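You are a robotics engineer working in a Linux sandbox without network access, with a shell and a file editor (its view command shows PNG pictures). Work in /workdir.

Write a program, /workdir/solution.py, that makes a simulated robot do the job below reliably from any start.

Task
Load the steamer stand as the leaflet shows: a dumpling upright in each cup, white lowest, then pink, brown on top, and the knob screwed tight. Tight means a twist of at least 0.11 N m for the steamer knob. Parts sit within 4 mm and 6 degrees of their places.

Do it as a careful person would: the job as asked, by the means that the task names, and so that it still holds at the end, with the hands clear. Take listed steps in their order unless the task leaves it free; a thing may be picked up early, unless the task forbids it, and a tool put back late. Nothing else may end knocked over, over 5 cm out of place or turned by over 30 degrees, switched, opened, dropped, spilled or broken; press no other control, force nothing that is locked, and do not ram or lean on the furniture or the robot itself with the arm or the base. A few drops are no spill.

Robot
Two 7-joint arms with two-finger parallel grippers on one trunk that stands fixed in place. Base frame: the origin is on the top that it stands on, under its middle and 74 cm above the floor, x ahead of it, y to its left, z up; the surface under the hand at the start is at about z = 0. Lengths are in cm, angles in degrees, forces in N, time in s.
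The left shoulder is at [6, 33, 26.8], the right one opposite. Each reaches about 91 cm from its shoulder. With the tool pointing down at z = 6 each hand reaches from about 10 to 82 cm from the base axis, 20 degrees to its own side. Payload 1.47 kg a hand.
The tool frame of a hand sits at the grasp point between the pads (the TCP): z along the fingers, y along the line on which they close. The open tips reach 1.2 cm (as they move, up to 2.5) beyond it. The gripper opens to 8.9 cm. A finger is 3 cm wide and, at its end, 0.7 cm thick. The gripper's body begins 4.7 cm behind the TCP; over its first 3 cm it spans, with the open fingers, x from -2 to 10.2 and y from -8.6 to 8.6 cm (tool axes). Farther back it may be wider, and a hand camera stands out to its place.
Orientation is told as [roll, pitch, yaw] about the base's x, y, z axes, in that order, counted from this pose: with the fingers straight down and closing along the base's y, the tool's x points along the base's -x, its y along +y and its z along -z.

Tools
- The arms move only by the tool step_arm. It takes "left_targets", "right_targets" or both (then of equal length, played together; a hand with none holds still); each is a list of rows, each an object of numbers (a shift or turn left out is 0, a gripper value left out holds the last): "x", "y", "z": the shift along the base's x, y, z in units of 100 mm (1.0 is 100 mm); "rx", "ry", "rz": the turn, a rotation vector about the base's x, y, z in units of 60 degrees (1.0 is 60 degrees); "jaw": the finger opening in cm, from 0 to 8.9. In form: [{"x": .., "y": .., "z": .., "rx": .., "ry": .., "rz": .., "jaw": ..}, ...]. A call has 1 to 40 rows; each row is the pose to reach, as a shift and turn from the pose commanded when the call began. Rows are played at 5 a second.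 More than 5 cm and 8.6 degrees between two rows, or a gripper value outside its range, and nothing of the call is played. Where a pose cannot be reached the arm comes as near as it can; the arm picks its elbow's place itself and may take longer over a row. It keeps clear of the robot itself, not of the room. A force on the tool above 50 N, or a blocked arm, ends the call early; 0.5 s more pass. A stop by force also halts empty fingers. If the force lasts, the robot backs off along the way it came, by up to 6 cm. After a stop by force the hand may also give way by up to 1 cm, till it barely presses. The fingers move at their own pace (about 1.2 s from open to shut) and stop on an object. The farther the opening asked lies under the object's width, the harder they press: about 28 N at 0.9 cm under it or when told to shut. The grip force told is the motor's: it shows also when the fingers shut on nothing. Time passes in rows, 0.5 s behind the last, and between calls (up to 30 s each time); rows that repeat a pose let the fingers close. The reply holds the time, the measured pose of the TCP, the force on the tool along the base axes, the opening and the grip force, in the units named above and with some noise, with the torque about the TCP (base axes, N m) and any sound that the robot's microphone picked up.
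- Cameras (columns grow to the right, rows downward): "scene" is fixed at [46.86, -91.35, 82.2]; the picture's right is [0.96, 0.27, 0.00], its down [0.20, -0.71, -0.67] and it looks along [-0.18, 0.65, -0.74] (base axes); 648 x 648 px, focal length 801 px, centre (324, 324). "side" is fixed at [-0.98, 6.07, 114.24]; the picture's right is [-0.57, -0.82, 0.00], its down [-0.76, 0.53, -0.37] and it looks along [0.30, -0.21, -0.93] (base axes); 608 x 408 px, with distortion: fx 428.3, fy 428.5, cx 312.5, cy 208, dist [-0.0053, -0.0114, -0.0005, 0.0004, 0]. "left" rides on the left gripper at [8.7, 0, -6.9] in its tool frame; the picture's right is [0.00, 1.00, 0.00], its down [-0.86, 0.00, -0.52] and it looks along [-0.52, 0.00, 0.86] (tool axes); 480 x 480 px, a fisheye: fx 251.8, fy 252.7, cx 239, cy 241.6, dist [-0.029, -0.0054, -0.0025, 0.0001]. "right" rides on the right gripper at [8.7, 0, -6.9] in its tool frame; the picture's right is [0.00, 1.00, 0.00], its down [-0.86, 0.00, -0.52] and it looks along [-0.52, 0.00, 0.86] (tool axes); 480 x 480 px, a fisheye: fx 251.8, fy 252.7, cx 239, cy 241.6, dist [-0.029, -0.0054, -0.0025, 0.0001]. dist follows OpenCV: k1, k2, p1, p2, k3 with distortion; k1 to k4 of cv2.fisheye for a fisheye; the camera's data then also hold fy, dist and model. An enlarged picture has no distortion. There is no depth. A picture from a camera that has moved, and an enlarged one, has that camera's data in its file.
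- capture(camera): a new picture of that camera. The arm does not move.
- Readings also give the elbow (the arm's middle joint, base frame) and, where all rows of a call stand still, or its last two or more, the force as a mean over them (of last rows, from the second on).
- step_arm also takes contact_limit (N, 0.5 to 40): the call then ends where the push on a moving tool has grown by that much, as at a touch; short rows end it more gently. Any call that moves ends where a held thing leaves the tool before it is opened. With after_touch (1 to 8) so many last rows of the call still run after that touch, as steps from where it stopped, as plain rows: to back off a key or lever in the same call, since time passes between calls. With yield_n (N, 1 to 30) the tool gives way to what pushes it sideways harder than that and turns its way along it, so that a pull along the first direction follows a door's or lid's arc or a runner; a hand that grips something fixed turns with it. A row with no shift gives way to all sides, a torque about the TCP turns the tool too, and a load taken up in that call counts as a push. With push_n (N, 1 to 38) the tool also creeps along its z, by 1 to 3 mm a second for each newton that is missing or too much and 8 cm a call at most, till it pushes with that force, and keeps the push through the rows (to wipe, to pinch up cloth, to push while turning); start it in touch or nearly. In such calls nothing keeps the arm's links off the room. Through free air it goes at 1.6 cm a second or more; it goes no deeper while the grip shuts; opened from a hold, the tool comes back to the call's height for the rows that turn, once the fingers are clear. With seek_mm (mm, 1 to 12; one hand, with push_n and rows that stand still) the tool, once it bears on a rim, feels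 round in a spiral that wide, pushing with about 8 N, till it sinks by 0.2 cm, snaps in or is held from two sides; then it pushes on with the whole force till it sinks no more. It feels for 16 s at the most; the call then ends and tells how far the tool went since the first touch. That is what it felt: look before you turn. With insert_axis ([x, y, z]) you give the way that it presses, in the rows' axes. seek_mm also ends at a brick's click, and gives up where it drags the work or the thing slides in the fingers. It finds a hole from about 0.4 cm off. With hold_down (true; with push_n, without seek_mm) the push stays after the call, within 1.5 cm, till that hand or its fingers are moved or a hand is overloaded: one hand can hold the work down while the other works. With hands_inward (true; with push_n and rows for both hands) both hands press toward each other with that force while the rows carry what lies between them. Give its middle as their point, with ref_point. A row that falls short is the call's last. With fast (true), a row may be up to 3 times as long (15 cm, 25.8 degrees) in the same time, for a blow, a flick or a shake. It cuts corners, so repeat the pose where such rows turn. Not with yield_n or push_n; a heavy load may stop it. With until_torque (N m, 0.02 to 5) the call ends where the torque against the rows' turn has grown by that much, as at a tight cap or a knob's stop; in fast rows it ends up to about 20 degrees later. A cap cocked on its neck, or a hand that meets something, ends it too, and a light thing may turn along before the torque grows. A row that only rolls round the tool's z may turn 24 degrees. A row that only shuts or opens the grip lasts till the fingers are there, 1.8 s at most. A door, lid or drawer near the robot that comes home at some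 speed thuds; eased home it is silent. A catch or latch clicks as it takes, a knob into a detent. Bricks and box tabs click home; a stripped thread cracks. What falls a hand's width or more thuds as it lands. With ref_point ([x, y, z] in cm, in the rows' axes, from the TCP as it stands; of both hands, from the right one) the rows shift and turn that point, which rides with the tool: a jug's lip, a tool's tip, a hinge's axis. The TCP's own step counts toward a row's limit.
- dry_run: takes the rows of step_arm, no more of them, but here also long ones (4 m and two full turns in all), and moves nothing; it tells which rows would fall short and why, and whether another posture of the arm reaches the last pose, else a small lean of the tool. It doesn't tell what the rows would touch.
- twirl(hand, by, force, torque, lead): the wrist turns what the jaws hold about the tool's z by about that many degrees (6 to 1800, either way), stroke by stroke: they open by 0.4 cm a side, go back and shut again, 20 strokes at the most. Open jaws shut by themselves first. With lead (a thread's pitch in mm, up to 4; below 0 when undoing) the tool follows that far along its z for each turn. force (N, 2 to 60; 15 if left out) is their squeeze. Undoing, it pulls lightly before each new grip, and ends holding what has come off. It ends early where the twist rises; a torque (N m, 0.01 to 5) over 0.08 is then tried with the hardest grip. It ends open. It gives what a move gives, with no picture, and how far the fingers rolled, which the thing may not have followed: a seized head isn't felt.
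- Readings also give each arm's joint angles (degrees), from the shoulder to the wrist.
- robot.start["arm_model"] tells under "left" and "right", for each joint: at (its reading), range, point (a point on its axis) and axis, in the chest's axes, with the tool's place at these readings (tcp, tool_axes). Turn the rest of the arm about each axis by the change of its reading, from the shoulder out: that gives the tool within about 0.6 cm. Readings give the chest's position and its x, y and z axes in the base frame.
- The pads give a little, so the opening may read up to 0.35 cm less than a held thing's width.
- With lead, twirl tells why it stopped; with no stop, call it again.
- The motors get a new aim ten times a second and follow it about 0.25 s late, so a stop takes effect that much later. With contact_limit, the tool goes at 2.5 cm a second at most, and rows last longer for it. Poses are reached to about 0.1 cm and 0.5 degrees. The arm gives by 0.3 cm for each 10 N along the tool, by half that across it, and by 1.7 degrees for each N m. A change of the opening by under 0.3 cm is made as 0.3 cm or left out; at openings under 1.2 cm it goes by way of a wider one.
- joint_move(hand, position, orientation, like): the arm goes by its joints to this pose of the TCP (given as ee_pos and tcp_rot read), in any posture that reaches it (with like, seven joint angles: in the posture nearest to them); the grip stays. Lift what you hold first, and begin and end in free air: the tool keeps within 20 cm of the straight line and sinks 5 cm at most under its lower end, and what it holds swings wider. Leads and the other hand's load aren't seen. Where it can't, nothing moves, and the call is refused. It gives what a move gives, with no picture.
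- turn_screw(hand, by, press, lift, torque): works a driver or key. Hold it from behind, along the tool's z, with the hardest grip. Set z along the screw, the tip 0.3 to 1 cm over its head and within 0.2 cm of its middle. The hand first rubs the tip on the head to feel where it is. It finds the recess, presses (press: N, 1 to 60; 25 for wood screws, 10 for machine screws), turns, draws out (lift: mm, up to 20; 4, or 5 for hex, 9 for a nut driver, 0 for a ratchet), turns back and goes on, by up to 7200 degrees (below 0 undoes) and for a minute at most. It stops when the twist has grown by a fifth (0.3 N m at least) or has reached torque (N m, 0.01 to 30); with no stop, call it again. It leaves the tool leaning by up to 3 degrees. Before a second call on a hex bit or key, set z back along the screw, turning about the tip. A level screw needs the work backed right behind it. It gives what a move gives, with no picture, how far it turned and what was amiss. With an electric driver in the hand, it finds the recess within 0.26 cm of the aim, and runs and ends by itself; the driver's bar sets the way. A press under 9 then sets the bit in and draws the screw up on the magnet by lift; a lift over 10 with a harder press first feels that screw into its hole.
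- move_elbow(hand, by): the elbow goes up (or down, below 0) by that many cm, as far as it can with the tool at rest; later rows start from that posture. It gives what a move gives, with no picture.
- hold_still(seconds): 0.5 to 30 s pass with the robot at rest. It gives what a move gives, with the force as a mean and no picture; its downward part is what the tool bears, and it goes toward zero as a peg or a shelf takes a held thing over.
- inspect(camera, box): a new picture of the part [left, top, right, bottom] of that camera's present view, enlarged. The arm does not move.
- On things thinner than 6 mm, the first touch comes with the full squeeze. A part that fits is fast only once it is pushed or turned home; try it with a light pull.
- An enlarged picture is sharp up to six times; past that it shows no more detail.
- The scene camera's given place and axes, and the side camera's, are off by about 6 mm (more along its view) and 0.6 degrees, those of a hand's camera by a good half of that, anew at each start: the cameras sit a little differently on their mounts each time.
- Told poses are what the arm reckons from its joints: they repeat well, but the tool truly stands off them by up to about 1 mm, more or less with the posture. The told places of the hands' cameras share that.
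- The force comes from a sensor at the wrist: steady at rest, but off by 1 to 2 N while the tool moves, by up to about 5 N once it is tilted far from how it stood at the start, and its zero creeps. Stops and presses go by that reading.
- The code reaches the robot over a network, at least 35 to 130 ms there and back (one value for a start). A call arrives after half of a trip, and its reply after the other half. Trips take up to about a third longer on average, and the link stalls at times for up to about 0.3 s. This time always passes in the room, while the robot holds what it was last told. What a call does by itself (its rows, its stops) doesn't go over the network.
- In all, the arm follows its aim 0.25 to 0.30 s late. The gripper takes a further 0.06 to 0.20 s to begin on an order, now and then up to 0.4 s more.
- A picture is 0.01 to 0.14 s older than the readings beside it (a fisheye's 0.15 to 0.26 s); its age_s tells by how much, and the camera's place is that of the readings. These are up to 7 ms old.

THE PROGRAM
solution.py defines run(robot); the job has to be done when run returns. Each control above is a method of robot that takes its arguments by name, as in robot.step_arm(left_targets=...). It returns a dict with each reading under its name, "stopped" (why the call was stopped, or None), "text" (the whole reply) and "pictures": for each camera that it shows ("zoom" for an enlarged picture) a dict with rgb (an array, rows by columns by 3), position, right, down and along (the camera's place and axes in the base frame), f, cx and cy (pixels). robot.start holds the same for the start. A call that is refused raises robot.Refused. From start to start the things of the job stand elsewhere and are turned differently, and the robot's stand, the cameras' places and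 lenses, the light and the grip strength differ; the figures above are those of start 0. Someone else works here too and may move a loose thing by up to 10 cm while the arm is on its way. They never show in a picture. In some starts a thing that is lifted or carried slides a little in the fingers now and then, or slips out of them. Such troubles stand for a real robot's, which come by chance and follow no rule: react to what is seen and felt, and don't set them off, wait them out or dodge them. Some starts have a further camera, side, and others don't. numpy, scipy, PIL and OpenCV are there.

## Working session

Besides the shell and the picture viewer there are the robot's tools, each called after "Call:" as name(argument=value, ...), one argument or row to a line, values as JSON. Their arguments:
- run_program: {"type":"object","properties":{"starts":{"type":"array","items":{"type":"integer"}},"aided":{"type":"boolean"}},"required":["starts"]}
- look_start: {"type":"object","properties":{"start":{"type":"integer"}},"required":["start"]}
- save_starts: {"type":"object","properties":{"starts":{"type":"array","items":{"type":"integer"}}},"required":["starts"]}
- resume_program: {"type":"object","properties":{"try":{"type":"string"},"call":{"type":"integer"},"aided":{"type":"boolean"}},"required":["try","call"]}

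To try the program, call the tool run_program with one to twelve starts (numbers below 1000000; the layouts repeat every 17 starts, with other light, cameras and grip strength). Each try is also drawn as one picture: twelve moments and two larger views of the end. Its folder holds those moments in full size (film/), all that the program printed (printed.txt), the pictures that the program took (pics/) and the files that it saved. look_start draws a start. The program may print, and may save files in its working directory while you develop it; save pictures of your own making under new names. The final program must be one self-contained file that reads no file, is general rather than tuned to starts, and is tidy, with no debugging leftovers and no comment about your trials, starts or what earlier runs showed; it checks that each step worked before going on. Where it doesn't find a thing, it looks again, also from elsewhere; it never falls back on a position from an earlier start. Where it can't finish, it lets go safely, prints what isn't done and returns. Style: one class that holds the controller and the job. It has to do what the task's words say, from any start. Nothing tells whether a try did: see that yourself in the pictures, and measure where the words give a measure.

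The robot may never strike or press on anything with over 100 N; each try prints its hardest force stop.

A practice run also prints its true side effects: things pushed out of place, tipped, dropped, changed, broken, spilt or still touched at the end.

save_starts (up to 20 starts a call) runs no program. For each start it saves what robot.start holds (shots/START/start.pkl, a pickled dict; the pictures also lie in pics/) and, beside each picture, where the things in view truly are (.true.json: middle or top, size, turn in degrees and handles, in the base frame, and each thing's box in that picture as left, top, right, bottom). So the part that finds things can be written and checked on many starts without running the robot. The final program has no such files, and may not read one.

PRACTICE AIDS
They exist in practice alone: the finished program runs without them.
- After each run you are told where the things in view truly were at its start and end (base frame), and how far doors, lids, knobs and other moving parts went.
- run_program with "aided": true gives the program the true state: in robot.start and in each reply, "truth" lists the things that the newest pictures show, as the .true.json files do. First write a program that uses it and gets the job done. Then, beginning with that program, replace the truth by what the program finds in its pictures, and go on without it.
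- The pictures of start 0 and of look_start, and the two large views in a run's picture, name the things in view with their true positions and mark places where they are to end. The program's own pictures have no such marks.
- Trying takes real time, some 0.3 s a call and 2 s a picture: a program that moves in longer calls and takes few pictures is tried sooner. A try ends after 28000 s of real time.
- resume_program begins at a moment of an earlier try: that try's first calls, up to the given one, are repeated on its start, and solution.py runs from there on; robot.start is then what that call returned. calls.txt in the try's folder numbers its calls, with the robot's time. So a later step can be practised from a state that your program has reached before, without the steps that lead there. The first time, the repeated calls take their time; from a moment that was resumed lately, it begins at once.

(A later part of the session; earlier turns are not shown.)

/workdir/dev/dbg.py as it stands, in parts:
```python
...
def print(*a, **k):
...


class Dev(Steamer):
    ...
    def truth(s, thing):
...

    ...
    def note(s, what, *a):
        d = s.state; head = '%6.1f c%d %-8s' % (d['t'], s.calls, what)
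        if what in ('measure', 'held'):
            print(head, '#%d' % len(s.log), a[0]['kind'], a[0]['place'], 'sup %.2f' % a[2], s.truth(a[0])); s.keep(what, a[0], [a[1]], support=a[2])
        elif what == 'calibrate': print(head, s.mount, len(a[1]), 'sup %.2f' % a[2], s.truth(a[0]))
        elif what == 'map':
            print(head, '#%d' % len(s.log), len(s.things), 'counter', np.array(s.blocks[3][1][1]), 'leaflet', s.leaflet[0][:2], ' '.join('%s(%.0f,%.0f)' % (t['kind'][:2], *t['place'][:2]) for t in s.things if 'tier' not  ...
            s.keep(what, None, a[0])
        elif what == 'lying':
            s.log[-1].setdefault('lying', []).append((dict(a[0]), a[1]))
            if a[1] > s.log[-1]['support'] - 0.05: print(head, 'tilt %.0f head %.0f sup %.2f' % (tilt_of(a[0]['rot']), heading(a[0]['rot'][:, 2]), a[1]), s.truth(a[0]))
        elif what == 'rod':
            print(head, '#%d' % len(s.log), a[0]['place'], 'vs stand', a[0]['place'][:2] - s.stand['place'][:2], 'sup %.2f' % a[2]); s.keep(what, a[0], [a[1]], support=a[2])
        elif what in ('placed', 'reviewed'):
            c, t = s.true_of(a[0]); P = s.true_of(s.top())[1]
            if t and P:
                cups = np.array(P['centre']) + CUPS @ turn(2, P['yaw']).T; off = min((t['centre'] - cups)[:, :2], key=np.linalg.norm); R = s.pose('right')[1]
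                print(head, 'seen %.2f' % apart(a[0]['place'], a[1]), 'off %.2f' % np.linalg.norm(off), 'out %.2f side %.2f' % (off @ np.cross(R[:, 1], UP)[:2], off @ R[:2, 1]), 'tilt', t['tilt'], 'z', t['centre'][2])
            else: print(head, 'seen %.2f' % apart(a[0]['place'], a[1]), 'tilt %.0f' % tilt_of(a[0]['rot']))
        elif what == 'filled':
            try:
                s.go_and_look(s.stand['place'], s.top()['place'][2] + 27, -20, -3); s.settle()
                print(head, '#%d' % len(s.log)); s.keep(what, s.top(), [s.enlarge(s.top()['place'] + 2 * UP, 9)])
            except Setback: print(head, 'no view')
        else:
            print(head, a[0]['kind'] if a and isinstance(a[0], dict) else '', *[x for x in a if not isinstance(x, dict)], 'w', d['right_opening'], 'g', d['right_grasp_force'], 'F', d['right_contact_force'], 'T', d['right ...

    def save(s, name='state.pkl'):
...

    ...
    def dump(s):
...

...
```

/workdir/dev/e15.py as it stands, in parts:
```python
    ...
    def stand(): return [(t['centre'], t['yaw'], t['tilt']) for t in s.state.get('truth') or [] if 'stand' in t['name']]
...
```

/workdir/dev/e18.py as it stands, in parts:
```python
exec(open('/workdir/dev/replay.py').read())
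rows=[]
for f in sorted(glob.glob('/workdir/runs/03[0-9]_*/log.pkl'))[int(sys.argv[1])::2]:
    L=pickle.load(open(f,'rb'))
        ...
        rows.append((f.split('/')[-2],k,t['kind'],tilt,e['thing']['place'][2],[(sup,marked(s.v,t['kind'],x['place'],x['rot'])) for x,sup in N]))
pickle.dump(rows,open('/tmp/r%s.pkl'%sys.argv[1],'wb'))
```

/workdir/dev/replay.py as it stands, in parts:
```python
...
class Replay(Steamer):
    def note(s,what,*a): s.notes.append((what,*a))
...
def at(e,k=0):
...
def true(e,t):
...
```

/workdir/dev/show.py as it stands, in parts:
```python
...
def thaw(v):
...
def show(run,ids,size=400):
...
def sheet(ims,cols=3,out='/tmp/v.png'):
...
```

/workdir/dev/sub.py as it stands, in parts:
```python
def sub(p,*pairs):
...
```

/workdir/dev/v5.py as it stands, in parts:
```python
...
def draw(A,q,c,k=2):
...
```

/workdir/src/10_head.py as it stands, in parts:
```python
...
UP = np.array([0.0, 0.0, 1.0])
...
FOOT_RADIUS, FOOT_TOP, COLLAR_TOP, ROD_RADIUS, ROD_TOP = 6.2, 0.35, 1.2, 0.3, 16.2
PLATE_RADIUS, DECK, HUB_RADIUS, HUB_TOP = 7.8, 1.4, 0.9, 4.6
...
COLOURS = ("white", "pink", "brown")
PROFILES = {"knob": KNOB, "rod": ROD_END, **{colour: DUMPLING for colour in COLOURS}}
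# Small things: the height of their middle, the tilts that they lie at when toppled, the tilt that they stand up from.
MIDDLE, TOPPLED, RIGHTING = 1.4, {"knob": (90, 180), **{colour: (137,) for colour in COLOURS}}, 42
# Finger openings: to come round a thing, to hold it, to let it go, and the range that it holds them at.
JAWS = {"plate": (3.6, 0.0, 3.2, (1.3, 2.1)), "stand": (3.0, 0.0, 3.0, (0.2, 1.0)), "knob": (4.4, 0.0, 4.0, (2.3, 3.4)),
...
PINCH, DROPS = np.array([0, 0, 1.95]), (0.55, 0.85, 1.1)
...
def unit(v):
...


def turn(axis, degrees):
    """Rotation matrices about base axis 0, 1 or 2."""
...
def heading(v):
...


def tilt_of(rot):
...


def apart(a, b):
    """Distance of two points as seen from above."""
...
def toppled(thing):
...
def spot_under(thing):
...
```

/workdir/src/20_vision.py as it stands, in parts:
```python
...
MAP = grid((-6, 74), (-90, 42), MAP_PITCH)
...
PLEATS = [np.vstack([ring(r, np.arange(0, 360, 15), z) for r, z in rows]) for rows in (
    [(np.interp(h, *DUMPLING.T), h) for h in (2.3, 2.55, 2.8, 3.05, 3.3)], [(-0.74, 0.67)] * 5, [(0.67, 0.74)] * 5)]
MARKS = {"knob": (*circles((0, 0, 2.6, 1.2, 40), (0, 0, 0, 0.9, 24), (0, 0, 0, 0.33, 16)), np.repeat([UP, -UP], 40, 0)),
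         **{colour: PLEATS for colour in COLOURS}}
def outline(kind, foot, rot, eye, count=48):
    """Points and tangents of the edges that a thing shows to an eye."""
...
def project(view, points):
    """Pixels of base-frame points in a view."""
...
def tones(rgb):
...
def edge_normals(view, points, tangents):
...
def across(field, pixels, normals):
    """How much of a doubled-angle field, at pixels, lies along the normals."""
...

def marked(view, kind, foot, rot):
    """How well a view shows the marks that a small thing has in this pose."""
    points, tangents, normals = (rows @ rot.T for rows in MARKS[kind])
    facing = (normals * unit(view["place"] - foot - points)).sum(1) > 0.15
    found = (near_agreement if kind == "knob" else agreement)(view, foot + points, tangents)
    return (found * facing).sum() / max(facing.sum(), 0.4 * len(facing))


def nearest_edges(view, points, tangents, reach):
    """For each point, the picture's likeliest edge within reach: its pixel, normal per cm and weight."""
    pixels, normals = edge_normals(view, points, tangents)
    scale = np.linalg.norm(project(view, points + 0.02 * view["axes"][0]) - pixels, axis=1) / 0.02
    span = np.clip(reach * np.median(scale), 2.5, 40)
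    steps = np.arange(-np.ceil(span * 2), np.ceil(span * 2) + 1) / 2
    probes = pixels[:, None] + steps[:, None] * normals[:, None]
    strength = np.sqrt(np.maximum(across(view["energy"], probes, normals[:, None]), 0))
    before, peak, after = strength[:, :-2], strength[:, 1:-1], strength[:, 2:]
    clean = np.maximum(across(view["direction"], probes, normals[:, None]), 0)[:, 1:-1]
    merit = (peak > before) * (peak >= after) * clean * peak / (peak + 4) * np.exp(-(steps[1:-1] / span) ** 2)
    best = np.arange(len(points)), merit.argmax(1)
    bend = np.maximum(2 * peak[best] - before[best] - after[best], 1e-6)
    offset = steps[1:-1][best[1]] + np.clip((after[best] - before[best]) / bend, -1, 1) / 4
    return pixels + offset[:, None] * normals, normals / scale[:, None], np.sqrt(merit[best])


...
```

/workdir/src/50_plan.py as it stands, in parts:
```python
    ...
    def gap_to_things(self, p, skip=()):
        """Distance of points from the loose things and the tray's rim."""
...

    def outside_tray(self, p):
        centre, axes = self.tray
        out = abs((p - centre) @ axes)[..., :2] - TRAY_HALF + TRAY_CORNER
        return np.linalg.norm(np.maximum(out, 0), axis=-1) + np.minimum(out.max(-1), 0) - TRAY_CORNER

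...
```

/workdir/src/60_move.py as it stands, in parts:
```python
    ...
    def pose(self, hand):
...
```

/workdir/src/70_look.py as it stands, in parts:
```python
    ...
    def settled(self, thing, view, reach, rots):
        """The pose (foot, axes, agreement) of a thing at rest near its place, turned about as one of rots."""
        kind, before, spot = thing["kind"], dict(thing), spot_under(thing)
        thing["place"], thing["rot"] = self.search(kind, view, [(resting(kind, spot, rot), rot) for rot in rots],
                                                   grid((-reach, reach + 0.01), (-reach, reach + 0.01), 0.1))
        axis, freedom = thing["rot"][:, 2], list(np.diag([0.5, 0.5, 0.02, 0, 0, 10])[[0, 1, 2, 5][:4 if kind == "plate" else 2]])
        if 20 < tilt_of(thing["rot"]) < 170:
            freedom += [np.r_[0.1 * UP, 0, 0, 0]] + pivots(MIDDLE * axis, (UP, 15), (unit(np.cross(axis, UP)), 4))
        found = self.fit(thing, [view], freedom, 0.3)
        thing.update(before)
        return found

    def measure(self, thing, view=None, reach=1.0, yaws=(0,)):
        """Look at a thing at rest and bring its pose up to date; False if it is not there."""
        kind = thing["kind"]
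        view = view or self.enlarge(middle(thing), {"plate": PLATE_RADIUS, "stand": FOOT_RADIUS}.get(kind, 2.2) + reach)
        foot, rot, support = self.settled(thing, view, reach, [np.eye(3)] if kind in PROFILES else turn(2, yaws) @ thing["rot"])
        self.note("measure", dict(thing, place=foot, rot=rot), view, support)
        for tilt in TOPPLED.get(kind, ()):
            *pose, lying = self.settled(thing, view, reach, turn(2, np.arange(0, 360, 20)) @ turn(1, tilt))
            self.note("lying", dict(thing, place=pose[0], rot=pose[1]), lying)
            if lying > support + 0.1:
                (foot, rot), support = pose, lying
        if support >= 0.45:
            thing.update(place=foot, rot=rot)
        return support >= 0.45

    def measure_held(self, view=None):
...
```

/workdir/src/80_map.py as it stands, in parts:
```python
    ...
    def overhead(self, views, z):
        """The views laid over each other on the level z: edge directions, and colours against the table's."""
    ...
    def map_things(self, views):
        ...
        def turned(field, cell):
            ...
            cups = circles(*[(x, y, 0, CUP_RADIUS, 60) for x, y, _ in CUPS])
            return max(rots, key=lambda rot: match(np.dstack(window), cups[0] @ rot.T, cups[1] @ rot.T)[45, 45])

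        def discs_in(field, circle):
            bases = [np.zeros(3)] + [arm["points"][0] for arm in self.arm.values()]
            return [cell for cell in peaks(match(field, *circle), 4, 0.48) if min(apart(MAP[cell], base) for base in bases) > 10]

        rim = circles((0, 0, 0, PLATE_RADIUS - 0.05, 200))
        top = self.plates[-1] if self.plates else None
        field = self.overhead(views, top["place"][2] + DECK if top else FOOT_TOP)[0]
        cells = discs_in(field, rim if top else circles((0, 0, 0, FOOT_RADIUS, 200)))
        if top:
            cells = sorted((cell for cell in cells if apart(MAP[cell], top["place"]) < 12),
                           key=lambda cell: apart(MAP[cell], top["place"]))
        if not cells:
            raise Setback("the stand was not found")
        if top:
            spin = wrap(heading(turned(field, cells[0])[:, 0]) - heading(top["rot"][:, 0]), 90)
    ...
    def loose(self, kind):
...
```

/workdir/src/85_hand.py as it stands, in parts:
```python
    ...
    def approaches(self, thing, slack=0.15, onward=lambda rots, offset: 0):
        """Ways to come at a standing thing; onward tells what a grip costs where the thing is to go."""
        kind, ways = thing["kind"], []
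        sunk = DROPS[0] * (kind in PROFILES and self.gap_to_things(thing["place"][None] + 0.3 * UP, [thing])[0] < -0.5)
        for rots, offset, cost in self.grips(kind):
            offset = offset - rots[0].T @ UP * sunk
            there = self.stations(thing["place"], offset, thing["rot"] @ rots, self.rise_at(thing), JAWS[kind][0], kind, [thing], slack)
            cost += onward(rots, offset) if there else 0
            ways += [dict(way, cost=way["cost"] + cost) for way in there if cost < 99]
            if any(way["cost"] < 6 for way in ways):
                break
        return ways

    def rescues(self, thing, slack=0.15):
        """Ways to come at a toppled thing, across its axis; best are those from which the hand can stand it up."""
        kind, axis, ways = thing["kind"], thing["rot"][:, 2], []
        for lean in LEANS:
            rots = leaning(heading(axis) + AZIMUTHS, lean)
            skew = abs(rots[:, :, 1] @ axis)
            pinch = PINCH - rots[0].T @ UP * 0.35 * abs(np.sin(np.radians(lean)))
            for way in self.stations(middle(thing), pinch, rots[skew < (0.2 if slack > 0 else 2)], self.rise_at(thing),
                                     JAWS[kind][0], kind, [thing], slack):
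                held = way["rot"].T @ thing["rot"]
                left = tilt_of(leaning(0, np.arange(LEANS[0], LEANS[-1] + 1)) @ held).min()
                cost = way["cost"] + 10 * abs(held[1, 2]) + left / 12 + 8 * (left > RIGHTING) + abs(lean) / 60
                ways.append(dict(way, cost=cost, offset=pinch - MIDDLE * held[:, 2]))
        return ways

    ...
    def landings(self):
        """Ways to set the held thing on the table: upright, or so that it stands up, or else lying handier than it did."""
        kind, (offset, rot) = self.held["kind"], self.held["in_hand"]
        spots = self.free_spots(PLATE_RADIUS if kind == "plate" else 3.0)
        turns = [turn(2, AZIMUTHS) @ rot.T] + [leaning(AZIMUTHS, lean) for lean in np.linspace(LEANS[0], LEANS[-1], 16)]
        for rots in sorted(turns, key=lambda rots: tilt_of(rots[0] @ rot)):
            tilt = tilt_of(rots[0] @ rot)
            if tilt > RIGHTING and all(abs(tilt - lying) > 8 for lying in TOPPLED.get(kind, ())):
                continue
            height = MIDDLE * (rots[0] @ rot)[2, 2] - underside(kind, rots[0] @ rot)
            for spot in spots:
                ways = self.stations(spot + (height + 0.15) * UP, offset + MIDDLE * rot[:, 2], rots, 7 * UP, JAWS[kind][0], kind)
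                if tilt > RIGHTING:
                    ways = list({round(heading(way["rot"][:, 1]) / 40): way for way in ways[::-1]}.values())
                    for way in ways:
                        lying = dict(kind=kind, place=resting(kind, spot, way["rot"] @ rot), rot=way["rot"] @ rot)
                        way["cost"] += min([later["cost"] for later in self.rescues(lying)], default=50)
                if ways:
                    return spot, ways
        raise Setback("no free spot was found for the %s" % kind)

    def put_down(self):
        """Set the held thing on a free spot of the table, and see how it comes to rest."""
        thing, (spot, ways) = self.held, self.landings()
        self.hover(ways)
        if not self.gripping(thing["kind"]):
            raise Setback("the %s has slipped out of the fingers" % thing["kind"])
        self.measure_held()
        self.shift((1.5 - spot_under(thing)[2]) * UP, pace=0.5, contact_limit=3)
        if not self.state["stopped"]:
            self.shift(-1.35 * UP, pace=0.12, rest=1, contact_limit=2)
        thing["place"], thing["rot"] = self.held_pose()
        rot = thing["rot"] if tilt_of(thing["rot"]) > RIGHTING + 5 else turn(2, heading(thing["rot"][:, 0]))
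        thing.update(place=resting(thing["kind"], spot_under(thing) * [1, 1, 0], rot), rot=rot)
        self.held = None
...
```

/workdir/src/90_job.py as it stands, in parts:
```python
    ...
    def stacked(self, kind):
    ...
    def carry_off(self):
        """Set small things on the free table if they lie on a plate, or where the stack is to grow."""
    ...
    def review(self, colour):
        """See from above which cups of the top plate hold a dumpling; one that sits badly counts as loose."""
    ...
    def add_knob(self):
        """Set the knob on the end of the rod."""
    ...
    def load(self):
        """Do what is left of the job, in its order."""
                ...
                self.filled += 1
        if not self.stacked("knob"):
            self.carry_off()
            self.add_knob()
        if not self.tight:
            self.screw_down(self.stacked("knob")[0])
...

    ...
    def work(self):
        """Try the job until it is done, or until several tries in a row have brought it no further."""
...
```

View /tmp/v.png

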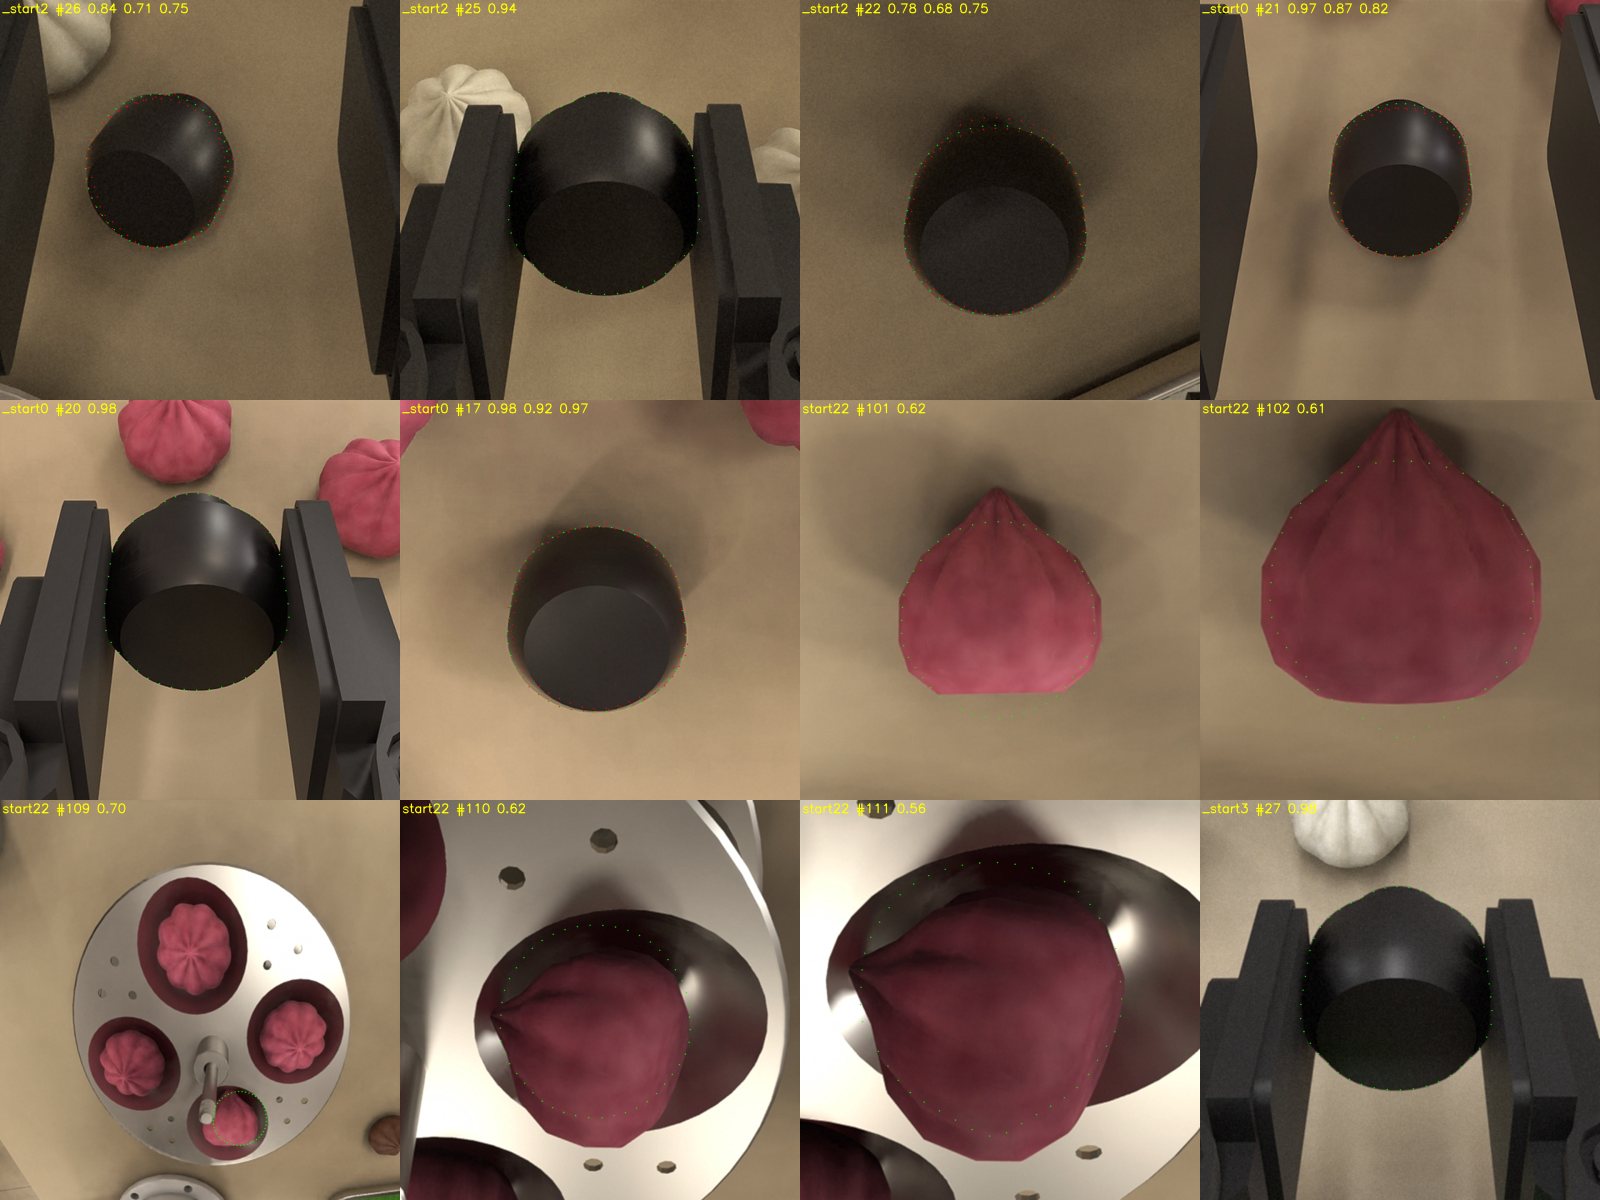

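```bash
cd /workdir && cat > dev/e19.py <<'EOF'
exec(open('/workdir/dev/replay.py').read())
def variants(view,foot):
    P,T,N=PLEATS; facing=(N*unit(view['place']-foot-P)).sum(1)>0.25
    px,nr=edge_normals(view,foot+P,T); out=[marked(view,'white',foot,np.eye(3))]
    scale=np.linalg.norm(project(view,foot+2.6*UP+view['axes'][0])-project(view,foot+2.6*UP))
    for b in (0.03,0.05,0.08):
        tone=cv2.GaussianBlur(tones(view['rgb'])[...,0],(0,0),b*scale)
        gx,gy=cv2.Sobel(tone,-1,1,0),cv2.Sobel(tone,-1,0,1); F=np.dstack([gx*gx-gy*gy,2*gx*gy]); 
        G=cv2.GaussianBlur(F,(0,0),0.06*scale); E=cv2.GaussianBlur(gx*gx+gy*gy,(0,0),0.06*scale)
        out.append(across(G/(E[...,None]+1e-12),px,nr)[facing].mean())
    return out
rows=[]
for f in sorted(glob.glob('/workdir/runs/03[0-9]_*/log.pkl'))[int(sys.argv[1])::2]:
    L=pickle.load(open(f,'rb'))
    for k,e in enumerate(L):
        if e['what']!='measure' or e['thing']['kind'] not in COLOURS: continue
        tr=true(e,e['thing']); tilt=tr['tilt'] if tr else -1
        if e['support']<0.45 and tilt<20: continue
        v=thaw(e['views'][0]); rows.append((f.split('/')[-2],k,e['thing']['kind'],tilt,e['thing']['place'][2],variants(v,e['thing']['place'])))
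pickle.dump(rows,open('/tmp/r%s.pkl'%sys.argv[1],'wb'))
EOF
time (python dev/e19.py 0 & python dev/e19.py 1; wait); python - <<'EOF'
import pickle,numpy as np
np.set_printoptions(precision=2,suppress=True,linewidth=170)
R=pickle.load(open('/tmp/r0.pkl','rb'))+pickle.load(open('/tmp/r1.pkl','rb'))
for kind in ('white','pink','brown'):
    for incup in (0,1):
        A=np.array([r[5] for r in R if r[2]==kind and 0<=r[3]<20 and (r[4]>1)==incup])
        if len(A): print(kind,incup,len(A),*np.percentile(A,[0,5,50],axis=0))
for r in R:
    if r[3]>=20: print(r[:4],np.array(r[5]))
EOF
```

```text
white 0 123 [0.1  0.62 0.56 0.41] [0.19 0.7  0.66 0.51] [0.37 0.81 0.77 0.68]
white 1 34 [0.22 0.39 0.36 0.23] [0.23 0.43 0.38 0.25] [0.34 0.53 0.49 0.4 ]
pink 0 64 [0.14 0.61 0.54 0.38] [0.19 0.65 0.58 0.45] [0.38 0.76 0.7  0.6 ]
pink 1 28 [0.21 0.39 0.34 0.25] [0.22 0.42 0.37 0.25] [0.33 0.54 0.51 0.46]
brown 0 54 [0.19 0.52 0.48 0.35] [0.26 0.67 0.61 0.48] [0.37 0.78 0.73 0.62]
brown 1 20 [0.32 0.32 0.33 0.36] [0.35 0.47 0.45 0.41] [0.42 0.61 0.59 0.53]
('033_start22', 101, 'pink', 137) [0.02 0.07 0.04 0.01]
('033_start22', 102, 'pink', 137) [0.08 0.04 0.04 0.06]
('033_start22', 109, 'pink', 115) [-0.07 -0.06 -0.05 -0.05]
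('033_start22', 110, 'pink', 115) [ 0.02  0.03  0.01 -0.01]
('033_start22', 111, 'pink', 115) [0.07 0.11 0.09 0.05]
('036_start3', 11, 'brown', 137) [-0.03 -0.04 -0.07 -0.07]
('036_start3', 12, 'brown', 137) [ 0.01 -0.01  0.03  0.05]
('036_start3', 13, 'brown', 137) [-0.01  0.04  0.08  0.1 ]
('036_start3', 14, 'brown', 137) [0.11 0.28 0.32 0.32]
('036_start3', 15, 'brown', 137) [-0.    0.12  0.14  0.14]
real	0m10.672s
user	0m14.436s
sys	0m1.264s
```

```bash
cd /workdir && python - <<'EOF'
exec(open('/workdir/dev/sub.py').read())
t=open('/workdir/src/20_vision.py').read()
a=t.index('def marked('); b=t.index('def nearest_edges(')
t=t[:a]+'''def marked(view, kind, foot, rot):
    """How well a view shows the marks, faint as they are, that a small thing has in this pose."""
    points, tangents, normals = (rows @ rot.T for rows in MARKS[kind])
    facing = (normals * unit(view["place"] - foot - points)).sum(1) > 0.25
    scale = np.linalg.norm(np.diff(project(view, foot + MIDDLE * rot[:, 2] + np.outer([0, 1], view["axes"][0])), axis=0))
    light = cv2.GaussianBlur(tones(view["rgb"])[..., 0], (0, 0), 0.03 * scale)
    gx, gy = cv2.Sobel(light, -1, 1, 0), cv2.Sobel(light, -1, 0, 1)
    field = cv2.GaussianBlur(np.dstack([gx * gx - gy * gy, 2 * gx * gy, gx * gx + gy * gy]), (0, 0), 0.06 * scale)
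    found = across(field[..., :2] / (field[..., 2:] + 1e-12), *edge_normals(view, foot + points, tangents))
    return (found * facing).sum() / max(facing.sum(), 0.35 * len(facing))


'''+t[b:]
open('/workdir/src/20_vision.py','w').write(t)
sub('src/10_head.py','''# Small things: the height of their middle, the tilts that they lie at when toppled, the tilt that they stand up from.
MIDDLE, TOPPLED, RIGHTING = 1.4, {"knob": (90, 180), **{colour: (137,) for colour in COLOURS}}, 42
''','''# Small things: the height of their middle, and the tilts that they lie at when toppled.
MIDDLE, TOPPLED = 1.4, {"knob": (58, 90, 127, 180), **{colour: (137, 110) for colour in COLOURS}}
# The tilts from which things stand up by themselves.
RIGHTING = {"knob": 20, "plate": 20, **{colour: 42 for colour in COLOURS}}
''')
t=open('/workdir/src/85_hand.py').read().replace('RIGHTING + 5','RIGHTING[thing["kind"]] + 5').replace('> RIGHTING)','> RIGHTING[kind])').replace('> RIGHTING and','> RIGHTING[kind] and').replace('> RIGHTING:','> RIGHTING[kind]:')
open('/workdir/src/85_hand.py','w').write(t)
sub('src/70_look.py','''        foot, rot, support = self.settled(thing, view, reach, [np.eye(3)] if kind in PROFILES else turn(2, yaws) @ thing["rot"])
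        self.note("measure", dict(thing, place=foot, rot=rot), view, support)
        for tilt in TOPPLED.get(kind, ()):
            *pose, lying = self.settled(thing, view, reach, turn(2, np.arange(0, 360, 20)) @ turn(1, tilt))
            self.note("lying", dict(thing, place=pose[0], rot=pose[1]), lying)
            if lying > support + 0.1:
                (foot, rot), support = pose, lying
''','''        foot, rot, support = self.settled(thing, view, reach, [np.eye(3)] if kind in PROFILES else turn(2, yaws) @ thing["rot"])
        self.note("measure", dict(thing, place=foot, rot=rot), view, support)
        marks = marked(view, kind, foot, rot) if kind in MARKS else 1
        if marks < (0.7 if kind == "knob" else 0.45):
            lying = [self.settled(thing, view, reach, turn(2, sector + np.arange(0, 60, 15)) @ turn(1, tilt))
                     for tilt in TOPPLED[kind] for sector in range(0, 360 if tilt < 180 else 1, 60)]
            merits = [found[2] + marked(view, kind, *found[:2]) for found in lying]
            self.note("lying", dict(thing, place=lying[np.argmax(merits)][0], rot=lying[np.argmax(merits)][1]), lying[np.argmax(merits)][2], marks, max(merits))
            if max(merits) > support + marks:
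                foot, rot, support = lying[np.argmax(merits)]
''','(unit(np.cross(axis, UP)), 4))','(unit(np.cross(axis, UP)), 6))')
sub('dev/dbg.py',"""            if a[1] > s.log[-1]['support'] - 0.05: print(head, 'tilt %.0f head %.0f sup %.2f' % (tilt_of(a[0]['rot']), heading(a[0]['rot'][:, 2]), a[1]), s.truth(a[0]))""",
"""            print(head, 'LYING' if a[3] > s.log[-1]['support'] + a[2] else 'no', 'tilt %.0f head %.0f sup %.2f upmarks %.2f merit %.2f' % (tilt_of(a[0]['rot']), heading(a[0]['rot'][:, 2]), *a[1:]), s.truth(a[0]))""")
EOF
cat > dev/e18.py <<'EOF'
exec(open('/workdir/dev/replay.py').read())
ims=[]; n=0; ups=[]
for f in sorted(glob.glob('/workdir/runs/03[0-9]_*/log.pkl'))[int(sys.argv[1])::2]:
    L=pickle.load(open(f,'rb'))
    for k,e in enumerate(L):
        if e['what']!='measure' or e['thing']['kind'] not in TOPPLED: continue
        tr=true(e,e['thing']); tilt=tr['tilt'] if tr else -1
        if e['thing']['kind']=='knob' and e['thing']['place'][2]>5: continue
        if tilt<20 and e['thing']['kind']!='knob' and e['thing']['place'][2]<1 and k%3: continue
        s,t=at(e); t0=time.process_time(); ok=s.measure(t,s.v,0.8); n+=1
        if t['kind']=='knob': ups.append(marked(s.v,'knob',s.notes[0][1]['place'],np.eye(3)))
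        if len(s.notes)>1:
            print(f.split('/')[-2],k,t['kind'],'true',tilt,'->',ok,'%.0f'%tilt_of(t['rot']),'up %.2f+%.2f lying %.2f/%.2f'%(s.notes[0][3],s.notes[1][3],s.notes[1][2],s.notes[1][4]),'%.1fs'%(time.process_time()-t0))
            if toppled(t):
                im=draw(s.v,outline(t['kind'],t['place'],t['rot'],s.v['place'])[0],k=2); draw(s.v,t['place']+t['rot'][:,2]*3,(0,0,255),im,2); ims.append(cv2.resize(im,(300,300),interpolation=cv2.INTER_AREA))
print(n,np.array(ups)); pickle.dump(ims,open('/tmp/r%s.pkl'%sys.argv[1],'wb'))
EOF
time (python dev/e18.py 0 & python dev/e18.py 1; wait); python - <<'EOF'
exec(open('/workdir/dev/show.py').read().split("if __name__")[0])
sheet(pickle.load(open('/tmp/r0.pkl','rb'))+pickle.load(open('/tmp/r1.pkl','rb')),5)
EOF
```

```text
033_start24 30 white true 0 -> False 0 up 0.08+-0.17 lying 0.14/0.57 1.8s
036_start2 26 knob true -1 -> True 54 up 0.83+0.31 lying 0.93/1.80 2.4s
82 [0.88 0.86 0.91 0.91 0.88 0.97 0.92 0.97 0.92 0.87 0.91 0.73 0.31]
033_start18 86 pink true 0 -> True 0 up 0.87+0.44 lying 0.87/0.87 1.9s
033_start22 45 white true 0 -> True 0 up 0.90+0.43 lying 0.90/0.90 1.8s
033_start22 101 pink true 137 -> True 138 up 0.62+0.07 lying 0.98/1.38 2.0s
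033_start22 102 pink true 137 -> True 137 up 0.55+0.03 lying 0.95/1.58 2.0s
033_start22 109 pink true 115 -> True 115 up 0.68+-0.06 lying 0.83/1.29 1.8s
033_start22 110 pink true 115 -> True 112 up 0.75+0.28 lying 0.88/1.23 2.0s
033_start22 111 pink true 115 -> True 109 up 0.69+0.25 lying 0.76/1.18 1.9s
033_start27 22 white true 0 -> True 0 up 0.69+0.39 lying 0.74/0.74 2.3s
033_start27 45 white true 2 -> True 0 up 0.87+0.43 lying 0.91/0.91 1.6s
033_start27 85 pink true 0 -> True 0 up 0.85+0.41 lying 0.86/0.86 2.1s
033_start27 94 pink true 3 -> True 0 up 0.84+0.39 lying 0.88/0.88 1.5s
033_start30 28 white true 1 -> True 0 up 0.87+0.44 lying 0.90/0.90 1.6s
033_start30 90 pink true 1 -> True 0 up 0.83+0.44 lying 0.87/0.87 1.8s
033_start30 99 pink true 0 -> True 0 up 0.86+0.44 lying 0.91/0.91 1.9s
036_start0 21 knob true -1 -> True 51 up 0.97+0.34 lying 0.99/1.94 2.6s
036_start3 11 brown true 137 -> True 148 up 0.69+-0.08 lying 0.78/0.78 1.8s
036_start3 12 brown true 137 -> True 102 up 0.00+-0.01 lying 0.71/0.81 1.7s
036_start3 13 brown true 137 -> True 110 up 0.00+0.04 lying 0.81/0.81 2.0s
036_start3 14 brown true 137 -> True 136 up 0.00+0.28 lying 0.82/1.48 1.4s
036_start3 15 brown true 137 -> True 109 up 0.00+0.09 lying 0.63/0.92 2.4s
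036_start3 28 knob true -1 -> True 52 up 0.81+0.36 lying 0.93/1.69 3.3s
144 [0.87 0.85 0.94 0.94 0.95 0.93 0.84 0.98 0.95 0.93 0.95 0.94 0.95 0.94 0.95 0.94 0.94 0.94 0.92 0.77 0.84 0.88 0.92 0.84 0.94 0.98 0.92 0.9  0.34 0.95 0.95 0.36]
real	0m54.078s
user	1m1.911s
sys	0m0.710s
```

View /tmp/v.png

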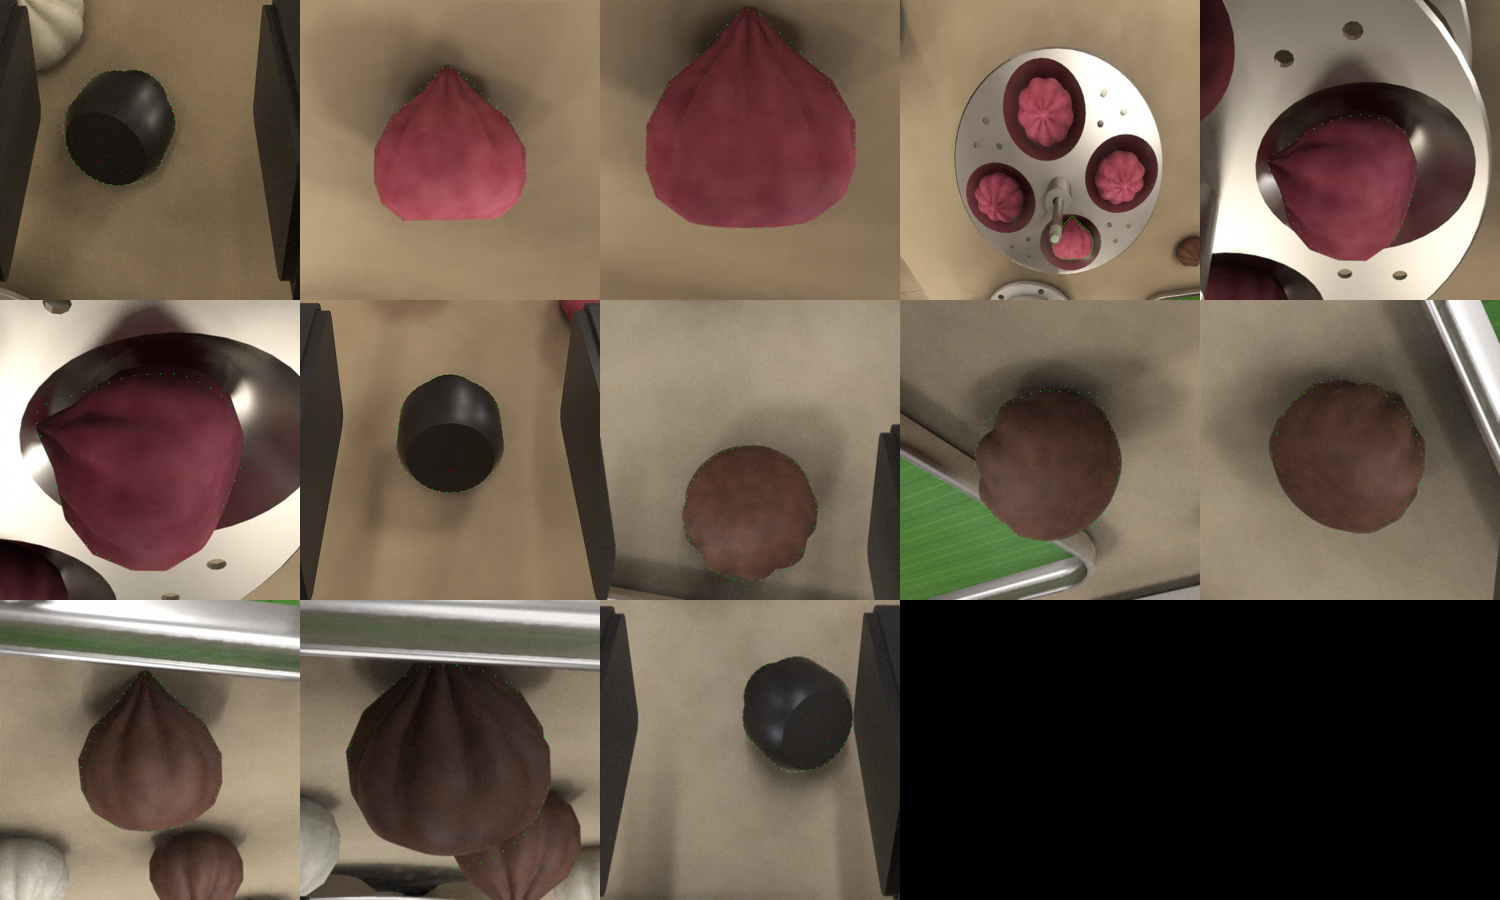

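```bash
cd /workdir && python - <<'EOF'
exec(open('/workdir/dev/sub.py').read())
sub('src/10_head.py','{"knob": (58, 90, 127, 180), **{colour: (137, 110) for colour in COLOURS}}','{"knob": (54, 90, 127, 180), **{colour: (137,) for colour in COLOURS}}',
'# Small things: the height of their middle, and the tilts that they lie at when toppled.','# Small things: the height of their middle, and the tilts that they lie at on a flat top when toppled.')
sub('src/70_look.py','for tilt in TOPPLED[kind] for sector','for tilt in TOPPLED[kind] + (110,) * self.in_cup(thing) for sector')
sub('src/50_plan.py','''    def outside_tray(''','''    def in_cup(self, thing):
        """Whether a small thing reaches down into a plate."""
        return bool(thing["kind"] in PROFILES and self.gap_to_things(spot_under(thing)[None] + 0.3 * UP, [thing])[0] < -0.5)

    def outside_tray(''')
sub('src/85_hand.py','''        sunk = DROPS[0] * (kind in PROFILES and self.gap_to_things(thing["place"][None] + 0.3 * UP, [thing])[0] < -0.5)
''','','offset = offset - rots[0].T @ UP * sunk','offset = offset - rots[0].T @ UP * DROPS[0] * self.in_cup(thing)')
sub('src/80_map.py','''        top = self.plates[-1] if self.plates else None
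''','''        if self.border is not None and self.filled == len(self.plates) < 3:
            # A plate that left the fingers over the rod has gone down it.
            seat = self.stand["place"] + (COLLAR_TOP + len(self.plates) * HUB_TOP) * UP
            field = self.overhead(views, seat[2] + DECK)[0]
            for cell in [cell for cell in discs_in(field, rim) if apart(MAP[cell], seat) < 1][:1]:
                self.plates.append(dict(kind="plate", place=seat, rot=turned(field, cell), tier=len(self.plates)))
                self.things.append(self.plates[-1])
        top = self.plates[-1] if self.plates else None
''')
sub('src/90_job.py','''        if not self.stacked("knob"):
            self.carry_off()
            self.add_knob()
''','''        if self.loose("knob"):
            self.carry_off()
            self.add_knob()
        elif not self.stacked("knob"):
            # It may have left the fingers on the rod's end; screwing it down begins with a look at that.
            self.things.append(dict(kind="knob", place=self.stand["place"] + (ROD_TOP - 0.55) * UP, rot=np.eye(3), tier=3))
''')
EOF
cat > dev/e8.py <<'EOF'


class Job(Dev):
    def fill(s, colour):
        if not s.stacked(colour) and EMPTY:
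            things = s.things; print('EMPTY review'); s.review(colour); print('EMPTY found', len(s.things) - len(things)); s.things = things
        Dev.fill(s, colour)
    def get_bearings(s, scatter):
        Dev.get_bearings(s, scatter); s.save('state%d.pkl' % s.calls)
EMPTY = True
def run(robot):
    s = Job(robot)
    try: s.work()
    finally: s.dump()
EOF
dev/build.sh dev/dbg.py dev/e8.py
```

```text
(no output)
```

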